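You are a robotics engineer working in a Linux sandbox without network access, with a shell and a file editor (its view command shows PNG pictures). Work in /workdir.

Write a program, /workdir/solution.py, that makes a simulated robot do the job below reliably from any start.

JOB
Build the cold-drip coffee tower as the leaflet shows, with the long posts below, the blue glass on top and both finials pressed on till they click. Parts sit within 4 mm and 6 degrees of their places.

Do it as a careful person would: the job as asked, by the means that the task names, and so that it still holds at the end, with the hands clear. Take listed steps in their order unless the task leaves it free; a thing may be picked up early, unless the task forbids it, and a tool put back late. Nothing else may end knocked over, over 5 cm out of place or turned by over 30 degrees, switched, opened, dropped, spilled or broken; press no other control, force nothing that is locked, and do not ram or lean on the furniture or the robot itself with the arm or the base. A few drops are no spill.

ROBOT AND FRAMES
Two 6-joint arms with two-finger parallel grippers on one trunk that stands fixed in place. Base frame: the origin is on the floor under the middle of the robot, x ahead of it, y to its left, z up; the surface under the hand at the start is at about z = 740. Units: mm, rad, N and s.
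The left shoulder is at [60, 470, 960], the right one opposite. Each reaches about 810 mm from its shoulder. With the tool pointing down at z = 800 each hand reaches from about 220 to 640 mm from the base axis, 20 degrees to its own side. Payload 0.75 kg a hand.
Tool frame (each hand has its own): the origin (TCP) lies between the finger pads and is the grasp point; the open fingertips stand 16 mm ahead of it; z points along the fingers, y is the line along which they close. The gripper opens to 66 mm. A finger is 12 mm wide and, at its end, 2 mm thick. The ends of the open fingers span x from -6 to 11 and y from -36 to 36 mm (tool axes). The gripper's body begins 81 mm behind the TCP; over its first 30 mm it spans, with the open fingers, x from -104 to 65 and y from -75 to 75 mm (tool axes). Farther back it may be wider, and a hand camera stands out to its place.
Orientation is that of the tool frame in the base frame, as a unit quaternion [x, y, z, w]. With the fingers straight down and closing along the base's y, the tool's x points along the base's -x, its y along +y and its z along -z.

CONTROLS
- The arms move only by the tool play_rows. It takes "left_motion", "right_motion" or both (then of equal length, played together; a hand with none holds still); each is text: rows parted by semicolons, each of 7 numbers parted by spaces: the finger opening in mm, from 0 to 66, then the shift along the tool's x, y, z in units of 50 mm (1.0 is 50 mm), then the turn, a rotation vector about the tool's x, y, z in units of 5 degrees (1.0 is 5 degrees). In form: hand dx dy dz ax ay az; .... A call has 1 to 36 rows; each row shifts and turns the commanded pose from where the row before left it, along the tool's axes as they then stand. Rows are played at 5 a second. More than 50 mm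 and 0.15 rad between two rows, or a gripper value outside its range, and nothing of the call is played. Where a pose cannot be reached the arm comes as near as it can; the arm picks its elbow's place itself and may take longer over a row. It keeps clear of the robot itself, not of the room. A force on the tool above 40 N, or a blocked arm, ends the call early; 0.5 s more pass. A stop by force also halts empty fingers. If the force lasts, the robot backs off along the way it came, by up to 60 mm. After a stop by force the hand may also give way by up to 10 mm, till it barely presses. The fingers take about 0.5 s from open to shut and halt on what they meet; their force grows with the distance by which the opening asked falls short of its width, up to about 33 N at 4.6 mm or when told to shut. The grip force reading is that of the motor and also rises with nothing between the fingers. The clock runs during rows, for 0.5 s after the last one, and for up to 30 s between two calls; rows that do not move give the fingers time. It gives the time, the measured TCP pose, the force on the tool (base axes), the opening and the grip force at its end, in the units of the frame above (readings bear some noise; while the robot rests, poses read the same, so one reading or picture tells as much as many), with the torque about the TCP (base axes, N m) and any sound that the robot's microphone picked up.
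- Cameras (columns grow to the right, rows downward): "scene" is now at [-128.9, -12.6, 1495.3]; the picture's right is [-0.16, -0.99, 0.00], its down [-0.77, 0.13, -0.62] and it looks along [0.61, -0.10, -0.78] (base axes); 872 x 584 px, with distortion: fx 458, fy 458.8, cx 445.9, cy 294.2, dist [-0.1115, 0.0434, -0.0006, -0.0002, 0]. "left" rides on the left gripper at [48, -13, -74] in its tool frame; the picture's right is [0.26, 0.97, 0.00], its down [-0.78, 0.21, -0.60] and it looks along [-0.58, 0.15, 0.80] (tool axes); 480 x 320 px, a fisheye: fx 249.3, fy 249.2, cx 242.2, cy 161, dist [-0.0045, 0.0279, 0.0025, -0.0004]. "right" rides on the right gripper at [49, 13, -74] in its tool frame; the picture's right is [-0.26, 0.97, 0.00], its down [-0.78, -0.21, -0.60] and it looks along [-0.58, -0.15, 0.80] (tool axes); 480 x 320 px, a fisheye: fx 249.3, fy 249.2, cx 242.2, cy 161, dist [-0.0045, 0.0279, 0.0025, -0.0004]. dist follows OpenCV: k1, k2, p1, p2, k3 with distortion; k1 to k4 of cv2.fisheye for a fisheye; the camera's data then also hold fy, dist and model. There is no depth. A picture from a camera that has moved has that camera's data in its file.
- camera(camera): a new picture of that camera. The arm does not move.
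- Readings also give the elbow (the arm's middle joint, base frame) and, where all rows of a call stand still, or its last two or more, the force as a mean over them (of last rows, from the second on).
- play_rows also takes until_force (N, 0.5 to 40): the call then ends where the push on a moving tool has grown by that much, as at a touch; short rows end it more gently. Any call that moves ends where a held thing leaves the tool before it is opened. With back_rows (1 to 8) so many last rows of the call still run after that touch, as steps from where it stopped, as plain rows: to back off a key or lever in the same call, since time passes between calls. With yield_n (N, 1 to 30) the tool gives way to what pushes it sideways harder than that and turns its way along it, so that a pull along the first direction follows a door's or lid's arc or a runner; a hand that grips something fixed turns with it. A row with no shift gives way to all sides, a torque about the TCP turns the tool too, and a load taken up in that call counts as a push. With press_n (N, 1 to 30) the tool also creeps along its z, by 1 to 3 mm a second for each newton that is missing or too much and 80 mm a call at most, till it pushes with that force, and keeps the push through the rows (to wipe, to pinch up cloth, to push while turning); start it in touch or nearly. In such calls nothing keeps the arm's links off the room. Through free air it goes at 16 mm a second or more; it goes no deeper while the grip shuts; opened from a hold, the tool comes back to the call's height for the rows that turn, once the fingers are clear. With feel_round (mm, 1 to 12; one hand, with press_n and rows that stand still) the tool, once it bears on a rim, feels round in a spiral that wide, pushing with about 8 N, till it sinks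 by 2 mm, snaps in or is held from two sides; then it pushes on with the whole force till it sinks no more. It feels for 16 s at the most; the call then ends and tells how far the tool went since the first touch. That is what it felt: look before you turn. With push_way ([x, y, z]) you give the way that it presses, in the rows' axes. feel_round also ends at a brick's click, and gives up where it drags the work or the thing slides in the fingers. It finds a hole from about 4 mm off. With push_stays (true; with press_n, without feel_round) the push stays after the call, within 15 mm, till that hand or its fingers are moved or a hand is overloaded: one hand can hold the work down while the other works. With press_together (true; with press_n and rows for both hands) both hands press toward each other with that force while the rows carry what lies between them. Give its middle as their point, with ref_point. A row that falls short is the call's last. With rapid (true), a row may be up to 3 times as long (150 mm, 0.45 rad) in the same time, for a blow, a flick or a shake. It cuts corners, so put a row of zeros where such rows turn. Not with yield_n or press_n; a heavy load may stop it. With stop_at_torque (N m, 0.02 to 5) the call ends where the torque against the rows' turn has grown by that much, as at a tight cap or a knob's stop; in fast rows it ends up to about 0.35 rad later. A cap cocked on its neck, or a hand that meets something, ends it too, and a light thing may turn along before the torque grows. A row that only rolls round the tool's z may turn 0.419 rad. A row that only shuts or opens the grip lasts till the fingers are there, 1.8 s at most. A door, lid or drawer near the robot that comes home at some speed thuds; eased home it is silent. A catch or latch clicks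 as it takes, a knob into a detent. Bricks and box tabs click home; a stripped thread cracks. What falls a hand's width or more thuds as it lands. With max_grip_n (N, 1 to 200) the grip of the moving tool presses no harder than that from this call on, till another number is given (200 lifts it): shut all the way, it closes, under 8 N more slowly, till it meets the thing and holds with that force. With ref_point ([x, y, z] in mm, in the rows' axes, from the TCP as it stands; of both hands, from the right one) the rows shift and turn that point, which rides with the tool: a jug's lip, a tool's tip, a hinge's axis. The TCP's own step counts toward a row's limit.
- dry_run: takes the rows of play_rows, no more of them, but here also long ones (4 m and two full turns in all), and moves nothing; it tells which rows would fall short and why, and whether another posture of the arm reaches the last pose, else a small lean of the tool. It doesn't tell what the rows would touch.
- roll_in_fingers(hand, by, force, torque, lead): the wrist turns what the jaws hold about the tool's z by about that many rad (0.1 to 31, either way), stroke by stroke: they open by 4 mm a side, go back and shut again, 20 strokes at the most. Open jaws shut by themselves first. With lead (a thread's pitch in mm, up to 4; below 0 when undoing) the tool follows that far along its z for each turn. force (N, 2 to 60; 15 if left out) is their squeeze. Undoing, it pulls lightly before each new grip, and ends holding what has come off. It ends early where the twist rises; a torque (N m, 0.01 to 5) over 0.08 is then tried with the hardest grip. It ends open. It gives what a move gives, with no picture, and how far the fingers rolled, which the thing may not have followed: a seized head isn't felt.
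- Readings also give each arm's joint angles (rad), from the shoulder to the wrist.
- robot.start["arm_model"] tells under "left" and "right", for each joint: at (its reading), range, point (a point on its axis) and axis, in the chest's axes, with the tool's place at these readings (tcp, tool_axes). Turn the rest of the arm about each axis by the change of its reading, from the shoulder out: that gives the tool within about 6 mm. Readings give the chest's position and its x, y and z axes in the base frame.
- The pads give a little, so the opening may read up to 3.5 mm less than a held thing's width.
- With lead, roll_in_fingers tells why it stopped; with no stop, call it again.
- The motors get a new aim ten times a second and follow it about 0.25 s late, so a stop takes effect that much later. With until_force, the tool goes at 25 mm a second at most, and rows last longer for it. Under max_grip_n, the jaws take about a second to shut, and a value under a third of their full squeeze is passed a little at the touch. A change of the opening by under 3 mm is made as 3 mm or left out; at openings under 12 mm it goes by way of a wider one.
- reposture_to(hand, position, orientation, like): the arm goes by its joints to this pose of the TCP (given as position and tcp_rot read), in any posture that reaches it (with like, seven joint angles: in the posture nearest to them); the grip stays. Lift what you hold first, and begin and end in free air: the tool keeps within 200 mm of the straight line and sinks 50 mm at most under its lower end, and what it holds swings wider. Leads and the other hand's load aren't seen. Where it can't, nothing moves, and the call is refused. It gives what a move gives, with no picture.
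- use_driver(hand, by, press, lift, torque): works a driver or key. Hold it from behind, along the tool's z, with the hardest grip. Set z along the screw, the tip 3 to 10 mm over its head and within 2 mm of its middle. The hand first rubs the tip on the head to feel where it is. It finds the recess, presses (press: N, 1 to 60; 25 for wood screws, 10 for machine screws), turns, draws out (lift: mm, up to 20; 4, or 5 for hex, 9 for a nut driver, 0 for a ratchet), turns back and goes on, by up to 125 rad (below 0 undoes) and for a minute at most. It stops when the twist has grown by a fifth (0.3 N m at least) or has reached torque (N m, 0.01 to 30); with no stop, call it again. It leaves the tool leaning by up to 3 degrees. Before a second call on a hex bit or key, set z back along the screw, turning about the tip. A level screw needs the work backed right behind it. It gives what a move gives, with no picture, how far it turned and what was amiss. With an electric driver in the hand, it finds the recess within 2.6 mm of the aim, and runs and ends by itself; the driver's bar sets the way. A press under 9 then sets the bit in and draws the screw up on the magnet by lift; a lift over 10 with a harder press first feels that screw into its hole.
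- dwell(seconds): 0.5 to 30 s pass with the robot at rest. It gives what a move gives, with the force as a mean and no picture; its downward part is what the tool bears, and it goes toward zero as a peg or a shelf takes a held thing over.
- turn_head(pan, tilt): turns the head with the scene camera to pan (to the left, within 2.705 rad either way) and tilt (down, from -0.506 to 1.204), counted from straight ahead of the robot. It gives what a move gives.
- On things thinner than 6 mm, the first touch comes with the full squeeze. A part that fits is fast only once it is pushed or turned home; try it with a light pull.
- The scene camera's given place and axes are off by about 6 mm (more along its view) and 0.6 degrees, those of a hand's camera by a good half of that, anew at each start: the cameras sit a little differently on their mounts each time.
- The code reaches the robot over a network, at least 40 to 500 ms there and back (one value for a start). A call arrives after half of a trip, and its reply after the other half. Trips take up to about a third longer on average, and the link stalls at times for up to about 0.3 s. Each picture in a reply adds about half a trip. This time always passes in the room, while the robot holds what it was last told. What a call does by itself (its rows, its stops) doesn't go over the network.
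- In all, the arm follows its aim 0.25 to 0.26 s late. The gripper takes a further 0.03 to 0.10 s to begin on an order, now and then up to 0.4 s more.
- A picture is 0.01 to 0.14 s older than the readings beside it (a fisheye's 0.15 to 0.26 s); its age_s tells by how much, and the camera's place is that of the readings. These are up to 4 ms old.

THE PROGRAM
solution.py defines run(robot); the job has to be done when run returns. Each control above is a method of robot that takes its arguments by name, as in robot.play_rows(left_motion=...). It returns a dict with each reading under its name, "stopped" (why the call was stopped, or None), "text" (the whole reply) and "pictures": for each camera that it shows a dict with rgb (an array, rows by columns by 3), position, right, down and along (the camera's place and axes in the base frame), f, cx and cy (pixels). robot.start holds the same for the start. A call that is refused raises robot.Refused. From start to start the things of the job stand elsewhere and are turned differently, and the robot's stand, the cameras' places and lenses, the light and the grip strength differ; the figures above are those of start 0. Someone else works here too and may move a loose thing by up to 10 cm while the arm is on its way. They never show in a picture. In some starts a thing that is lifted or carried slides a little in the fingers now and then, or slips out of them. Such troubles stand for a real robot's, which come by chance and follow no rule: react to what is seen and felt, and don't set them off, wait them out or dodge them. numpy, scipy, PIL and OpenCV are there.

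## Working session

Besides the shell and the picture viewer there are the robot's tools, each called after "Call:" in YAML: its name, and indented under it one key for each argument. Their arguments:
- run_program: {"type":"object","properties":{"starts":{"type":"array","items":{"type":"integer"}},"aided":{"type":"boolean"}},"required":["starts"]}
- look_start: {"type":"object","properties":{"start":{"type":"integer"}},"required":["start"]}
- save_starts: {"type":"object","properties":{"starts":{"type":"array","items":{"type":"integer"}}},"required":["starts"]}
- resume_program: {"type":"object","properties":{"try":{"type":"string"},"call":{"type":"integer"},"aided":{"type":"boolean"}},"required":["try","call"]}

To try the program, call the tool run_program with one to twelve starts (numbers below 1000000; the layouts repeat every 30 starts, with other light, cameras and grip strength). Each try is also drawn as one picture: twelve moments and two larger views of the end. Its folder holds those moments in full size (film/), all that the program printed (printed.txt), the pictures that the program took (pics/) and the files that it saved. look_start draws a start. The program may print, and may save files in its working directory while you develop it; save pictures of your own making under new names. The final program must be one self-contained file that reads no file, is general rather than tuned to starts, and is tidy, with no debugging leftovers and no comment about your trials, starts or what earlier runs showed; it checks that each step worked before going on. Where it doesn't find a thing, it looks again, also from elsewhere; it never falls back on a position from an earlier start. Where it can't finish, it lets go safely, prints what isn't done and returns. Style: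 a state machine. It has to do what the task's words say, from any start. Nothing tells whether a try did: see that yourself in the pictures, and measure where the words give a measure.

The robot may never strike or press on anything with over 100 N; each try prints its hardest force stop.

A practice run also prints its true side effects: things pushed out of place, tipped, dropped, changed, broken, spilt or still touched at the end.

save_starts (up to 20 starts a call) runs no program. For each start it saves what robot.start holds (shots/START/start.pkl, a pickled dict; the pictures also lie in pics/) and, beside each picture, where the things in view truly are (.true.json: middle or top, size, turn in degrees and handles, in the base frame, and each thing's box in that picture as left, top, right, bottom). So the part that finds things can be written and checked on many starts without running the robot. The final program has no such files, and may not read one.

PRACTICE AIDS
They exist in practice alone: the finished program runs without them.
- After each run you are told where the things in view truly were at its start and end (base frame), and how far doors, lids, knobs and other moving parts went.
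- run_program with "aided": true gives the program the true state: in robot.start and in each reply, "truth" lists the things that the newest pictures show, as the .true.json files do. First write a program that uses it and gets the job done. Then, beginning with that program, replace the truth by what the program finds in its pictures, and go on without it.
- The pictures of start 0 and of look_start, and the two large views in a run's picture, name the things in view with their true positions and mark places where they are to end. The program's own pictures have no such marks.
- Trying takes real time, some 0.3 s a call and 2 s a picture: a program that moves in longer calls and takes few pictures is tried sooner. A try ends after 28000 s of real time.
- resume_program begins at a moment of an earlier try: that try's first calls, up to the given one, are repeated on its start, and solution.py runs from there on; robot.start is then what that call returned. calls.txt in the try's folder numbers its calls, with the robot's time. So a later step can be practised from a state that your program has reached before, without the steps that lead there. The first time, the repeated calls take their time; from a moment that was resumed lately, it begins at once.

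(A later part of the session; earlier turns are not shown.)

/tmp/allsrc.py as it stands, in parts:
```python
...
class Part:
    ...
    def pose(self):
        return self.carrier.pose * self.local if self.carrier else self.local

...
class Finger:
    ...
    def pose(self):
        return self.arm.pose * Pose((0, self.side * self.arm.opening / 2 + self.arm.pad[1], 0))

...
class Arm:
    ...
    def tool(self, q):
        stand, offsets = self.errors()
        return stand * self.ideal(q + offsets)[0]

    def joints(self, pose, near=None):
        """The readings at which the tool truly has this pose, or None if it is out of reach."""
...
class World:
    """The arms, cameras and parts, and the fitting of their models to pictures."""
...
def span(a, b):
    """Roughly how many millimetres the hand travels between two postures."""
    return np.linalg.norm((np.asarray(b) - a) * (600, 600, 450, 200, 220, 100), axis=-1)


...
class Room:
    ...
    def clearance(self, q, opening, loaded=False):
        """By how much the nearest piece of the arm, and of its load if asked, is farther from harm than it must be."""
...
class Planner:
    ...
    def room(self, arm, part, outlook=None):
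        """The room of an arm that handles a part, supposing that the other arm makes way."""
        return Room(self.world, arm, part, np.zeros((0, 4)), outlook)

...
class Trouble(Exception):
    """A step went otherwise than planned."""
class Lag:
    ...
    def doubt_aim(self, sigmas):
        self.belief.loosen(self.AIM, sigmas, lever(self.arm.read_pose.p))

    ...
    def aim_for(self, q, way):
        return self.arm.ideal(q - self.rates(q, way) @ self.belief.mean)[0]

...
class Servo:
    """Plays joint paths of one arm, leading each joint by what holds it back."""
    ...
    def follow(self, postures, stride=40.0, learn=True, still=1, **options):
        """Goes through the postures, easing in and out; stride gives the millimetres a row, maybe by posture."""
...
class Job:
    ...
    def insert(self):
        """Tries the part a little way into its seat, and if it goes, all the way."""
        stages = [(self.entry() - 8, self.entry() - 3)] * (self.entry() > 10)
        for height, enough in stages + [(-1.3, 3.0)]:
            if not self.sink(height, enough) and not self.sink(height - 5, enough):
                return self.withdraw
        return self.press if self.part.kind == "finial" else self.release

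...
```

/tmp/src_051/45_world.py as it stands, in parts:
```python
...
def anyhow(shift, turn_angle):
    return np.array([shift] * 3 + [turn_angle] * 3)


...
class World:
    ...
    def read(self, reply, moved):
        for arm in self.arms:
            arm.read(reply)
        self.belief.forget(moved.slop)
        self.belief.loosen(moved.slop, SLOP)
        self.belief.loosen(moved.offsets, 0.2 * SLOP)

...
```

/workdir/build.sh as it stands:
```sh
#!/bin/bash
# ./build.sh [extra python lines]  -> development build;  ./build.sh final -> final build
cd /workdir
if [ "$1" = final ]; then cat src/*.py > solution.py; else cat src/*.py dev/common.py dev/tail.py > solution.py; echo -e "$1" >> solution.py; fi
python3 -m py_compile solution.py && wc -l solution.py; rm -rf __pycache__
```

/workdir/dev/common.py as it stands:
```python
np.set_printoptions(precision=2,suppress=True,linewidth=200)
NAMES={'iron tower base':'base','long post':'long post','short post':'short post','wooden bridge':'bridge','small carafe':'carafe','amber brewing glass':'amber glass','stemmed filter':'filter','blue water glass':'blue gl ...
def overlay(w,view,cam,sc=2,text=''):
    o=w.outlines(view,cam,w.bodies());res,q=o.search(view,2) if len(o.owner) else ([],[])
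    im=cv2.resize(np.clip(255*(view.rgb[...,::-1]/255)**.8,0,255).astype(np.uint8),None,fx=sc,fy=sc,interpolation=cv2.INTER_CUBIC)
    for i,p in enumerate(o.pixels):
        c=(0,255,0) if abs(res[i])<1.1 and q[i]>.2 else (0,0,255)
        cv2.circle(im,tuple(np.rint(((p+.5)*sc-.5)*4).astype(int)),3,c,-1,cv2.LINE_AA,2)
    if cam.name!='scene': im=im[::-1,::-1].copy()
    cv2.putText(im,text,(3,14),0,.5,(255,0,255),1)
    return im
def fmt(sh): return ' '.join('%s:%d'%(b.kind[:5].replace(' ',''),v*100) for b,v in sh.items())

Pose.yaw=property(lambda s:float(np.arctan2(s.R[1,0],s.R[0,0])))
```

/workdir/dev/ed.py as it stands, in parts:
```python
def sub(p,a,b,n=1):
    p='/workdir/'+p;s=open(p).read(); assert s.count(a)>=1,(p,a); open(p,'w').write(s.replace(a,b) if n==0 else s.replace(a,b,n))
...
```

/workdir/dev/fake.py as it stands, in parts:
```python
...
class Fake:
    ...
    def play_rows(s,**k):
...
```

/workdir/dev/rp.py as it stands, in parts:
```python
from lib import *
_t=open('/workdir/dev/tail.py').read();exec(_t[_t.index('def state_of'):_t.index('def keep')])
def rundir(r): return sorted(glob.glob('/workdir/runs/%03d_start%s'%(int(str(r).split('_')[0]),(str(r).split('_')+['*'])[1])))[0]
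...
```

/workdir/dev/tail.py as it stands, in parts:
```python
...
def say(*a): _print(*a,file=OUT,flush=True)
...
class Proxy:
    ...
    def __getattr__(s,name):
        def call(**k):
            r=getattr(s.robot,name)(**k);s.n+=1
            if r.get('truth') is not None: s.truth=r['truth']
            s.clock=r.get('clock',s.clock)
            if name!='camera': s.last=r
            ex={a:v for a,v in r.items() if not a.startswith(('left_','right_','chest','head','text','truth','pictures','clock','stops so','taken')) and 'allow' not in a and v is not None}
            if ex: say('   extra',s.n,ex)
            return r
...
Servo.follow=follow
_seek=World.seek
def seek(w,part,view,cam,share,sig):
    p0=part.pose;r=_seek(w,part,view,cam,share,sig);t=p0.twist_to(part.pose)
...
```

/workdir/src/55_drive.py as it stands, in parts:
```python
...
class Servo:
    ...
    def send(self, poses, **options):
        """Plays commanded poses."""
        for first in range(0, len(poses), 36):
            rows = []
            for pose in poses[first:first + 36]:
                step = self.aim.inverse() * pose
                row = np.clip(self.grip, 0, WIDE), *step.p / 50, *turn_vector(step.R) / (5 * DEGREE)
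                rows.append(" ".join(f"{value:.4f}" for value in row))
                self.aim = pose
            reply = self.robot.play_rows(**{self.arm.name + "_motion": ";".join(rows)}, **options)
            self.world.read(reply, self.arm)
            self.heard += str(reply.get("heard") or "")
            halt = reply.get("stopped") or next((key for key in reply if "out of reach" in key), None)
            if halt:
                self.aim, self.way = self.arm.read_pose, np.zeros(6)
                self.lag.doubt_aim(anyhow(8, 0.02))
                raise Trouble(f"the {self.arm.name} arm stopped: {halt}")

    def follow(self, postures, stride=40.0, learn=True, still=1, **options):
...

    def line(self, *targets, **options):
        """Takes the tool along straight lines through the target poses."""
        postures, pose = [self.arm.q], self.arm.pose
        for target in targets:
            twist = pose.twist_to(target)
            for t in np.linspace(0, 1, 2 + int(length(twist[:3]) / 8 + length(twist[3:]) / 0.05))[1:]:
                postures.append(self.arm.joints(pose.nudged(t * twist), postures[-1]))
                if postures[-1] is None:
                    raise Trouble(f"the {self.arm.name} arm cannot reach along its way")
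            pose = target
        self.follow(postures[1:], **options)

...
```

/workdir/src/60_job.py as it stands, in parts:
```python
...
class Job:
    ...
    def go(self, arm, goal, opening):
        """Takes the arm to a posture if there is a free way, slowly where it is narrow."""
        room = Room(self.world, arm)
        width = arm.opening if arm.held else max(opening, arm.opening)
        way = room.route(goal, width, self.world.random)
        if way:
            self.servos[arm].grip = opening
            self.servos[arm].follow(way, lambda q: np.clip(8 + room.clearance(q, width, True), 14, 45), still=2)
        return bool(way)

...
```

```bash
cd /workdir && cp -r src /tmp/src_057 && cat dev/ed.py && cd dev && cat > e58.py <<'E'
from ed import *
sub(D,'''            reply = self.robot.play_rows(**{self.arm.name + "_motion": ";".join(rows)}, **options)
            self.world.read(reply, self.arm)
            self.heard += str(reply.get("heard") or "")
            halt = reply.get("stopped") or next((key for key in reply if "out of reach" in key), None)
            if halt:
                self.aim, self.way = self.arm.read_pose, np.zeros(6)
                self.lag.doubt_aim(anyhow(8, 0.02))
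                raise Trouble(f"the {self.arm.name} arm stopped: {halt}")
''','''            self.receive(self.robot.play_rows(**{self.arm.name + "_motion": ";".join(rows)}, **options))

    def receive(self, reply):
        self.world.read(reply, self.arm)
        self.heard += str(reply.get("heard") or "")
        halt = reply.get("stopped") or next((key for key in reply if "out of reach" in key), None)
        if halt:
            self.aim, self.way = self.arm.read_pose, np.zeros(6)
            self.lag.doubt_aim(anyhow(8, 0.02))
            raise Trouble(f"the {self.arm.name} arm stopped: {halt}")
''')
sub(D,'''    def line(self, *targets, **options):''','''    def traverse(self, way, stride):
        """Follows a way; where the wrist passes through straight, rows leave its roll open, so it goes by its joints."""
        postures = []
        for a, b in zip([self.arm.q, *way], way):
            if a[4] * b[4] < 0:
                before, after = (a + (b - a) * (np.clip(q[4], -0.2, 0.2) - a[4]) / (b[4] - a[4]) for q in (a, b))
                self.follow([*postures, before], stride, learn=False)
                self.swing(after)
                postures = []
            postures.append(b)
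        self.follow(postures, stride, still=2)

    def swing(self, q):
        """Goes by the joints to a posture near by, unless the robot refuses."""
        way = np.sign(q - self.arm.q)
        aim = self.lag.aim_for(q, way)
        with suppress(self.robot.Refused):
            reply = self.robot.reposture_to(hand=self.arm.name, position=aim.p.tolist(), like=np.insert(q, 2, 0).tolist(),
                                            orientation=Rotation.from_matrix(aim.R).as_quat().tolist())
            self.aim, self.way = aim, way
            self.receive(reply)

    def line(self, *targets, **options):''')
sub(J,'''self.servos[arm].follow(way, lambda q: np.clip(8 + room.clearance(q, width, True), 14, 45), still=2)''','''self.servos[arm].traverse(way, lambda q: np.clip(8 + room.clearance(q, width, True), 14, 45))''')
E
python3 e58.py; sed -n 1,32p ../src/10_math.py; grep -n "def read" -A14 ../src/45_world.py
```

```text
def sub(p,a,b,n=1):
    p='/workdir/'+p;s=open(p).read(); assert s.count(a)>=1,(p,a); open(p,'w').write(s.replace(a,b) if n==0 else s.replace(a,b,n))
def between(p,a,b,new):
    p='/workdir/'+p;s=open(p).read();i=s.index(a);j=s.index(b,i) if b else len(s);open(p,'w').write(s[:i]+new+s[j:])
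M,SH,PA,V,B,W,P,D,J=('src/%s.py'%n for n in '10_math 20_shapes 25_parts 30_view 40_bodies 45_world 50_plan 55_drive 60_job'.split())
"""Builds the cold-drip coffee tower.

Shape models of the parts and the fingers are fitted to the pictures of all three cameras; one filter joins what they
tell about the parts, the cameras and the arms' own errors. A state machine (Job) takes one part after another in the
leaflet's order: one hand carries, the other hand's camera watches the joint, and each seat is checked before going on.
Units are millimetres, radians and newtons.
"""

from collections import Counter, namedtuple
from functools import partial
from itertools import islice, product

import cv2
import numpy as np
from scipy.linalg import block_diag
from scipy.spatial import ConvexHull, cKDTree
from scipy.spatial.transform import Rotation

# ---------------------------------------------------------------- frames

UP = np.array([0.0, 0.0, 1.0])
TABLE = 740.0
DEGREE = np.pi / 180


def unit(v):
    return v / np.maximum(np.linalg.norm(v, axis=-1, keepdims=True), 1e-12)


def length(v):
    return float(np.linalg.norm(v))

85:    def read(self, reply, moved):
86-        for arm in self.arms:
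87-            arm.read(reply)
88-        self.belief.forget(moved.slop)
89-        self.belief.loosen(moved.slop, SLOP)
90-        self.belief.loosen(moved.offsets, 0.2 * SLOP)
91-
92-    def other(self, arm):
93-        return self.arms[arm is self.arms[0]]
94-
95-    def bodies(self):
96-        return [part for part in self.parts if part.known] + [finger for arm in self.arms for finger in arm.fingers]
97-
98-    def screens(self, camera):
99-        """Balls that stand for whatever of the arms may hide things from this camera."""
```

```bash
cd /workdir && sed -i 's/^from functools import partial/from contextlib import suppress\nfrom functools import partial/' src/10_math.py && python3 - <<'E'
p='/workdir/dev/tail.py';s=open(p).read()
s=s.replace("_seek=World.seek\n","""_swing=Servo.swing
def swing(s,q):
    n,t,q0=s.robot.n,s.robot.clock,s.arm.q.copy()
    try: _swing(s,q)
    finally: say('   %d SWING %s %s span %.0f dt %.1f dq %s err %s held %s'%(s.robot.n,s.arm.name[0].upper(),'ok' if s.robot.n>n else 'REFUSED',span(q0,q),s.robot.clock-t,((s.arm.q-q)*1e3).round().astype(int),(s.arm.pose.p-s.arm.tool(q).p).round(1),s.arm.held and s.arm.held.kind))
Servo.swing=swing
_seek=World.seek
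""",1)
s=s.replace("            r=getattr(s.robot,name)(**k);s.n+=1\n","""            try: r=getattr(s.robot,name)(**k)
            except s.Refused as e: say('   REFUSED',name,str(e)[:300]);raise
            s.n+=1
""",1)
open(p,'w').write(s)
E
./build.sh ""
```

```text
2487 solution.py
```

Call:
run_program:
  starts: [86,87,88,89,90,91]

```text
start 86: the program ran to its end; ended at 823 s after 411 calls; force stops 0; side effects: none; picture: runs/058_start86/film.png
truly, at the start (base frame, mm): iron tower base middle [569.0, -275.0, 759.0], turned -67.0 degrees; long post middle [578.0, 87.0, 817.0], turned -102.0 degrees; short post middle [557.0, -11.0, 797.0], turned -102.0 degrees; wooden bridge middle [327.0, 102.0, 746.0], turned -76.0 degrees; long post middle [568.0, 38.0, 817.0], turned -102.0 degrees; short post middle [547.0, -60.0, 797.0], turned -102.0 degrees; wooden bridge middle [440.0, 46.0, 746.0], turned 91.0 degrees; small carafe middle [387.0, -522.0, 778.0], turned -95.0 degrees; amber brewing glass middle [300.0, -434.0, 769.0], turned 132.0 degrees; stemmed filter middle [322.0, -88.0, 774.0], turned -119.0 degrees; blue water glass middle [563.0, -458.0, 780.0], turned -75.0 degrees; wooden lid middle [414.0, -144.0, 755.0], turned -20.0 degrees; brass finial middle [294.0, -334.0, 752.0], turned 93.0 degrees; brass finial middle [514.0, -126.0, 752.0], turned -74.0 degrees; juice beaker middle [395.0, 655.0, 773.0], turned -90.0 degrees; auger middle [390.0, 745.0, 778.0], turned -90.0 degrees
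truly, at the end (base frame, mm): iron tower base middle [569.0, -275.0, 759.0], turned -67.0 degrees; long post middle [596.0, -337.0, 827.0], turned -169.0 degrees; short post middle [596.0, -337.0, 924.0], turned -136.0 degrees; wooden bridge middle [569.0, -274.0, 954.0], turned -67.0 degrees; long post middle [543.0, -212.0, 827.0], turned 156.0 degrees; short post middle [543.0, -211.0, 924.0], turned -121.0 degrees; wooden bridge middle [569.0, -274.0, 871.0], turned -67.0 degrees; small carafe middle [570.0, -275.0, 798.0], turned -64.0 degrees; amber brewing glass middle [569.0, -275.0, 886.0], turned 155.0 degrees; stemmed filter middle [568.0, -274.0, 895.0], turned -153.0 degrees; blue water glass middle [569.0, -273.0, 980.0], turned -57.0 degrees; wooden lid middle [568.0, -274.0, 1028.0], turned -44.0 degrees; brass finial middle [596.0, -337.0, 973.0], turned 125.0 degrees; brass finial middle [543.0, -211.0, 973.0], turned -32.0 degrees; juice beaker middle [395.0, 655.0, 773.0], turned -90.0 degrees; auger middle [390.0, 745.0, 778.0], turned -90.0 degrees
the tower is built

start 87: the program ran to its end; ended at 815 s after 390 calls; force stops 0; side effects: none; picture: runs/058_start87/film.png
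truly, at the start (base frame, mm): iron tower base middle [542.0, 124.0, 759.0], turned 0.0 degrees; long post middle [682.0, 379.0, 817.0], turned -91.0 degrees; short post middle [681.0, 279.0, 797.0], turned -91.0 degrees; wooden bridge middle [355.0, 233.0, 746.0], turned 68.0 degrees; long post middle [682.0, 329.0, 817.0], turned -91.0 degrees; short post middle [680.0, 229.0, 797.0], turned -91.0 degrees; wooden bridge middle [531.0, 340.0, 746.0], turned 72.0 degrees; small carafe middle [641.0, -129.0, 778.0], turned -112.0 degrees; amber brewing glass middle [568.0, -225.0, 769.0], turned 145.0 degrees; stemmed filter middle [345.0, -132.0, 774.0], turned -78.0 degrees; blue water glass middle [620.0, -2.0, 780.0], turned 179.0 degrees; wooden lid middle [420.0, -68.0, 755.0], turned 85.0 degrees; brass finial middle [376.0, 17.0, 752.0], turned -105.0 degrees; brass finial middle [505.0, -21.0, 752.0], turned -119.0 degrees; peg board middle [681.0, 304.0, 752.0], turned -91.0 degrees
truly, at the end (base frame, mm): iron tower base middle [542.0, 124.0, 759.0], turned 0.0 degrees; wooden bridge middle [542.0, 124.0, 954.0], turned -179.0 degrees; long post middle [474.0, 124.0, 827.0], turned -120.0 degrees; short post middle [474.0, 124.0, 924.0], turned -107.0 degrees; wooden bridge middle [543.0, 124.0, 871.0], turned 0.0 degrees; small carafe middle [543.0, 124.0, 798.0], turned -67.0 degrees; amber brewing glass middle [544.0, 123.0, 886.0], turned 176.0 degrees; stemmed filter middle [544.0, 124.0, 895.0], turned -50.0 degrees; blue water glass middle [543.0, 124.0, 980.0], turned -157.0 degrees; wooden lid middle [543.0, 125.0, 1028.0], turned 105.0 degrees; brass finial middle [474.0, 124.0, 973.0], turned -84.0 degrees; brass finial middle [611.0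, 125.0, 973.0], turned -130.0 degrees
the tower is built

start 88: the program ran to its end; ended at 710 s after 370 calls; force stops 0; side effects: none; picture: runs/058_start88/film.png
truly, at the start (base frame, mm): iron tower base middle [450.0, 1.0, 759.0], turned -90.0 degrees; long post middle [430.0, 295.0, 817.0], turned -90.0 degrees; short post middle [430.0, 195.0, 797.0], turned -90.0 degrees; wooden bridge middle [252.0, 205.0, 746.0], turned 12.0 degrees; long post middle [430.0, 245.0, 817.0], turned -90.0 degrees; short post middle [430.0, 145.0, 797.0], turned -90.0 degrees; wooden bridge middle [650.0, 168.0, 746.0], turned 103.0 degrees; small carafe middle [431.0, -358.0, 778.0], turned -112.0 degrees; amber brewing glass middle [397.0, -197.0, 769.0], turned 132.0 degrees; stemmed filter middle [266.0, -72.0, 774.0], turned -18.0 degrees; blue water glass middle [222.0, -316.0, 780.0], turned -28.0 degrees; wooden lid middle [283.0, -203.0, 755.0], turned -177.0 degrees; brass finial middle [214.0, 26.0, 752.0], turned 132.0 degrees; brass finial middle [470.0, -260.0, 752.0], turned -33.0 degrees; peg board middle [430.0, 220.0, 752.0], turned -90.0 degrees; coffee tower leaflet middle [655.0, -234.0, 873.0], turned -82.0 degrees
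truly, at the end (base frame, mm): iron tower base middle [450.0, 1.0, 759.0], turned -90.0 degrees; long post middle [450.0, 69.0, 827.0], turned -105.0 degrees; short post middle [450.0, 69.0, 924.0], turned -104.0 degrees; wooden bridge middle [450.0, 1.0, 871.0], turned 90.0 degrees; long post middle [450.0, -67.0, 827.0], turned -96.0 degrees; short post middle [449.0, -67.0, 924.0], turned -13.0 degrees; wooden bridge middle [450.0, 2.0, 954.0], turned 90.0 degrees; small carafe middle [451.0, 1.0, 798.0], turned -110.0 degrees; amber brewing glass middle [451.0, 1.0, 886.0], turned 145.0 degrees; stemmed filter middle [450.0, 2.0, 895.0], turned 0.0 degrees; blue water glass middle [451.0, 2.0, 980.0], turned -129.0 degrees; wooden lid middle [450.0, 1.0, 1028.0], turned -143.0 degrees; brass finial middle [449.0, -67.0, 973.0], turned 19.0 degrees; brass finial middle [450.0, 69.0, 973.0], turned -9.0 degrees; juice beaker middle [295.0, 855.0, 773.0], turned -90.0 degrees; peg board middle [431.0, 218.0, 752.0], turned -90.0 degrees
trouble: the carafe is not where it was
the tower is built

start 89: the program ran to its end; ended at 786 s after 411 calls; force stops 0; side effects: none; picture: runs/058_start89/film.png
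truly, at the start (base frame, mm): iron tower base middle [424.0, -117.0, 759.0], turned -80.0 degrees; long post middle [524.0, 234.0, 817.0], turned -108.0 degrees; short post middle [493.0, 139.0, 797.0], turned -108.0 degrees; wooden bridge middle [280.0, 210.0, 746.0], turned -91.0 degrees; long post middle [509.0, 187.0, 817.0], turned -108.0 degrees; short post middle [477.0, 92.0, 797.0], turned -108.0 degrees; wooden bridge middle [379.0, 190.0, 746.0], turned -93.0 degrees; small carafe middle [255.0, -334.0, 778.0], turned -106.0 degrees; amber brewing glass middle [559.0, -199.0, 769.0], turned 0.0 degrees; stemmed filter middle [304.0, 59.0, 774.0], turned -87.0 degrees; blue water glass middle [460.0, -435.0, 780.0], turned 60.0 degrees; wooden lid middle [276.0, -133.0, 755.0], turned -157.0 degrees; brass finial middle [567.0, -85.0, 752.0], turned -44.0 degrees; brass finial middle [569.0, -262.0, 752.0], turned -136.0 degrees; peg board middle [501.0, 163.0, 752.0], turned -108.0 degrees
truly, at the end (base frame, mm): iron tower base middle [424.0, -117.0, 759.0], turned -80.0 degrees; long post middle [436.0, -184.0, 827.0], turned -129.0 degrees; short post middle [413.0, -50.0, 924.0], turned -130.0 degrees; wooden bridge middle [424.0, -117.0, 871.0], turned -80.0 degrees; long post middle [413.0, -50.0, 827.0], turned -129.0 degrees; short post middle [436.0, -184.0, 924.0], turned -103.0 degrees; wooden bridge middle [425.0, -117.0, 954.0], turned -80.0 degrees; small carafe middle [424.0, -117.0, 798.0], turned -65.0 degrees; amber brewing glass middle [423.0, -117.0, 886.0], turned -20.0 degrees; stemmed filter middle [424.0, -116.0, 895.0], turned -108.0 degrees; blue water glass middle [425.0, -118.0, 980.0], turned 94.0 degrees; wooden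 lid middle [424.0, -118.0, 1028.0], turned -171.0 degrees; brass finial middle [436.0, -184.0, 973.0], turned -94.0 degrees; brass finial middle [413.0, -50.0, 973.0], turned -110.0 degrees; juice beaker middle [345.0, 805.0, 773.0], turned -90.0 degrees
the tower is built

start 90: the program ran to its end; ended at 695 s after 405 calls; force stops 0; side effects: none; picture: runs/058_start90/film.png
truly, at the start (base frame, mm): iron tower base middle [537.0, -104.0, 759.0], turned 97.0 degrees; long post middle [537.0, 229.0, 817.0], turned -92.0 degrees; short post middle [533.0, 129.0, 797.0], turned -92.0 degrees; wooden bridge middle [295.0, 121.0, 746.0], turned -94.0 degrees; long post middle [535.0, 179.0, 817.0], turned -92.0 degrees; short post middle [531.0, 79.0, 797.0], turned -92.0 degrees; wooden bridge middle [416.0, 105.0, 746.0], turned -71.0 degrees; small carafe middle [397.0, -294.0, 778.0], turned 38.0 degrees; amber brewing glass middle [386.0, -93.0, 769.0], turned -8.0 degrees; stemmed filter middle [268.0, -141.0, 774.0], turned -63.0 degrees; blue water glass middle [509.0, -544.0, 780.0], turned -85.0 degrees; wooden lid middle [609.0, -340.0, 755.0], turned -76.0 degrees; brass finial middle [302.0, -371.0, 752.0], turned 13.0 degrees; brass finial middle [291.0, -248.0, 752.0], turned 138.0 degrees; peg board middle [534.0, 154.0, 752.0], turned -92.0 degrees; coffee tower leaflet middle [790.0, -384.0, 873.0], turned -94.0 degrees
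truly, at the end (base frame, mm): iron tower base middle [537.0, -104.0, 759.0], turned 97.0 degrees; long post middle [546.0, -172.0, 827.0], turned -148.0 degrees; short post middle [545.0, -172.0, 924.0], turned -149.0 degrees; wooden bridge middle [538.0, -105.0, 871.0], turned -83.0 degrees; long post middle [529.0, -36.0, 827.0], turned -153.0 degrees; short post middle [529.0, -36.0, 924.0], turned -161.0 degrees; wooden bridge middle [537.0, -104.0, 954.0], turned -83.0 degrees; small carafe middle [537.0, -105.0, 798.0], turned 46.0 degrees; amber brewing glass middle [539.0, -105.0, 886.0], turned -18.0 degrees; stemmed filter middle [539.0, -105.0, 895.0], turned -109.0 degrees; blue water glass middle [536.0, -104.0, 980.0], turned -41.0 degrees; wooden lid middle [537.0, -105.0, 1028.0], turned -32.0 degrees; brass finial middle [545.0, -172.0, 973.0], turned -63.0 degrees; brass finial middle [529.0, -36.0, 973.0], turned 110.0 degrees; juice beaker middle [395.0, 755.0, 773.0], turned -90.0 degrees
the tower is built

start 91: the program ran to its end; ended at 680 s after 397 calls; force stops 0; side effects: none; picture: runs/058_start91/film.png
truly, at the start (base frame, mm): iron tower base middle [538.0, 94.0, 759.0], turned -157.0 degrees; long post middle [592.0, 385.0, 817.0], turned -71.0 degrees; short post middle [625.0, 291.0, 797.0], turned -71.0 degrees; wooden bridge middle [322.0, 333.0, 746.0], turned 105.0 degrees; long post middle [608.0, 338.0, 817.0], turned -71.0 degrees; short post middle [641.0, 243.0, 797.0], turned -71.0 degrees; wooden bridge middle [481.0, 331.0, 746.0], turned -85.0 degrees; small carafe middle [608.0, -275.0, 778.0], turned -179.0 degrees; amber brewing glass middle [386.0, -134.0, 769.0], turned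 -14.0 degrees; stemmed filter middle [441.0, -325.0, 774.0], turned 101.0 degrees; blue water glass middle [581.0, -86.0, 780.0], turned -54.0 degrees; wooden lid middle [363.0, 22.0, 755.0], turned 29.0 degrees; brass finial middle [312.0, 157.0, 752.0], turned -140.0 degrees; brass finial middle [455.0, -89.0, 752.0], turned 172.0 degrees; peg board middle [617.0, 314.0, 752.0], turned -71.0 degrees
truly, at the end (base frame, mm): iron tower base middle [538.0, 94.0, 759.0], turned -157.0 degrees; long post middle [600.0, 121.0, 827.0], turned -96.0 degrees; short post middle [600.0, 121.0, 924.0], turned -84.0 degrees; wooden bridge middle [538.0, 94.0, 954.0], turned 23.0 degrees; long post middle [476.0, 67.0, 827.0], turned -99.0 degrees; short post middle [475.0, 67.0, 924.0], turned -90.0 degrees; wooden bridge middle [539.0, 94.0, 871.0], turned 23.0 degrees; small carafe middle [539.0, 93.0, 798.0], turned -82.0 degrees; amber brewing glass middle [539.0, 93.0, 886.0], turned 13.0 degrees; blue water glass middle [537.0, 95.0, 980.0], turned -25.0 degrees; wooden lid middle [538.0, 95.0, 1028.0], turned 22.0 degrees; brass finial middle [475.0, 67.0, 973.0], turned -92.0 degrees; brass finial middle [600.0, 121.0, 973.0], turned -176.0 degrees
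trouble: the amber glass is not where it was
the tower is built
```

```bash
cd /workdir; grep -h -E 'SWING|REFUSED|trouble|extra' runs/058_*/out.txt | grep -v "heard" | cut -c1-170
```

```text
   17 SWING R ok span 157 dt 1.4 dq [ -2   3  -3 -24   8  20] err [-0.6 -0.1 -1.6] held None
   21 SWING R ok span 119 dt 1.4 dq [  0   3   1  20  -5 -14] err [-0.4  0.7 -1.2] held None
   138 SWING R ok span 179 dt 1.5 dq [ -2   2  -5 -25   5  23] err [ 1.   0.3 -0.1] held None
   150 SWING R ok span 319 dt 1.7 dq [  5  -2   5 -20  -6  21] err [-2.2  1.9 -0.1] held amber glass
   337 SWING R ok span 126 dt 1.5 dq [ -3   1  -4 -31   5  31] err [ 1.1 -0.4  0.2] held None
   348 SWING R ok span 192 dt 1.5 dq [ 2  1 -1 -6  1  3] err [-1.   1.1 -0.2] held blue glass
## trouble: the carafe is not where it was
   36 SWING L ok span 216 dt 1.3 dq [  1  -1   1 -19   1  17] err [-0.9 -1.1  0.5] held None
   52 SWING L ok span 222 dt 1.3 dq [-2  2 -3  9  2 -3] err [ 1.  -0.1 -0. ] held None
   88 SWING R ok span 243 dt 1.8 dq [ 4  0 -2 11  8 -6] err [-0.6  0.5 -0.6] held None
   115 SWING R ok span 163 dt 1.3 dq [  0   1   3   7  -8 -10] err [-1.1  0.7 -1. ] held None
   259 SWING R ok span 187 dt 1.2 dq [  0   1  -5 -33   8  36] err [ 0.4  0.6 -0.1] held None
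   271 SWING R ok span 246 dt 1.4 dq [ 2 -1 -2  4  6 -5] err [-0.9  0.7  0.1] held finial
   17 SWING R ok span 117 dt 1.4 dq [  0  -1  -3 -19   5  17] err [0.1 1.1 0.6] held None
   21 SWING R ok span 178 dt 1.3 dq [ 1  2  5  2 -8  0] err [-0.8  0.  -1.4] held None
   47 SWING L ok span 307 dt 1.6 dq [ -1   2  -5 -43   2  46] err [ 0.8 -0.5  0.4] held None
   57 SWING R ok span 174 dt 1.3 dq [ 3  2 -4 -4  8  1] err [ 0.6  0.4 -0.4] held None
   60 SWING L ok span 190 dt 1.4 dq [  1   2   2  -2 -10  -6] err [ 0.8 -0.2  0.1] held long post
   104 SWING R ok span 126 dt 1.1 dq [  -1    4   -2  126   -4 -126] err [ 0.3  1.2 -0.2] held None
   287 SWING R ok span 222 dt 1.2 dq [  3   0  -5 -16   8  22] err [1.1 0.4 0.9] held None
   REFUSED reposture_to it found no way there; nothing moved
   297 SWING R REFUSED span 277 dt 0.0 dq [ -73 -252  348 -654 -402  517] err [-79.  -22.8   5.2] held finial
   352 SWING R ok span 230 dt 1.3 dq [ -2   1  -2 -27   3  25] err [ 0.   0.  -0.4] held None
   363 SWING R ok span 257 dt 1.3 dq [ 6 -4  5  0 -1  4] err [-2.   3.3  0.1] held blue glass
## trouble: the amber glass is not where it was
   170 SWING R ok span 196 dt 1.2 dq [  3   0  -4  45   6 -43] err [0.5 0.3 0.2] held None
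   182 SWING R ok span 337 dt 1.4 dq [  2  -1   4 -16  -5  20] err [-0.8  0.5 -0.4] held filter
   345 SWING R ok span 129 dt 1.3 dq [ -1  -2   1  12   3 -12] err [ 0.1 -0.9  0.4] held None
   357 SWING R ok span 169 dt 1.2 dq [  4  -4   4 -20  -5  15] err [-1.5  0.9  1.4] held blue glass
```

View /workdir/runs/058_start87/film.png

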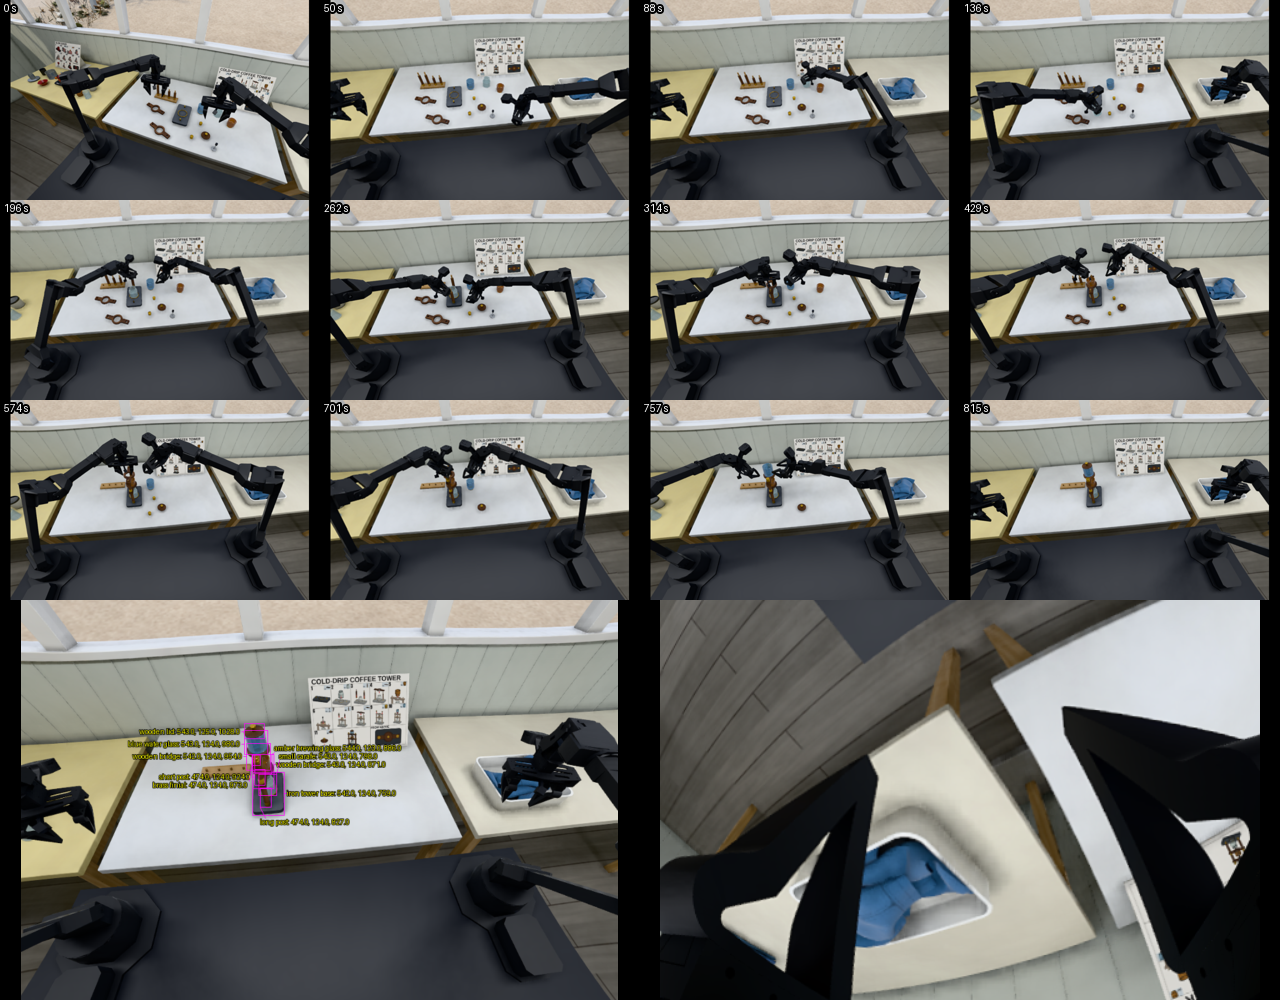

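```bash
cd /workdir && ./build.sh final && awk 'length>124' solution.py | wc -l && python3 -m pyflakes solution.py 2>&1 | head; grep -n -i -E "debug|trial|start [0-9]|open\(|pickle|truth|TODO|run [0-9]" solution.py | head; grep -n "print(" solution.py; sed -n '/def traverse/,/def line/p' solution.py
```

```text
2306 solution.py
0
python3.13: No module named pyflakes
1775:                print("trouble:", trouble)
2050:        print("the tower is built")
2058:                print("trouble:", trouble)
2059:        print("not done:", ", ".join(step.kind for step in STEPS[len(self.tower.built):]) or "parking the arms")
2236:            print("trouble:", trouble)
    def traverse(self, way, stride):
        """Follows a way; where the wrist passes through straight, rows leave its roll open, so it goes by its joints."""
        postures = []
        for a, b in zip([self.arm.q, *way], way):
            if a[4] * b[4] < 0:
                before, after = (a + (b - a) * (np.clip(q[4], -0.2, 0.2) - a[4]) / (b[4] - a[4]) for q in (a, b))
                self.follow([*postures, before], stride, learn=False)
                self.swing(after)
                postures = []
            postures.append(b)
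        self.follow(postures, stride, still=2)

    def swing(self, q):
        """Goes by the joints to a posture near by, unless the robot refuses."""
        way = np.sign(q - self.arm.q)
        aim = self.lag.aim_for(q, way)
        with suppress(self.robot.Refused):
            reply = self.robot.reposture_to(hand=self.arm.name, position=aim.p.tolist(), like=np.insert(q, 2, 0).tolist(),
                                            orientation=Rotation.from_matrix(aim.R).as_quat().tolist())
            self.aim, self.way = aim, way
            self.receive(reply)

    def line(self, *targets, **options):
```

```bash
cd /workdir && cp solution.py /tmp/final_059.py && cp -r src /tmp/src_059 && md5sum solution.py
```

```text
39edb81c50f6e7e509e4a414714a9416  solution.py
```

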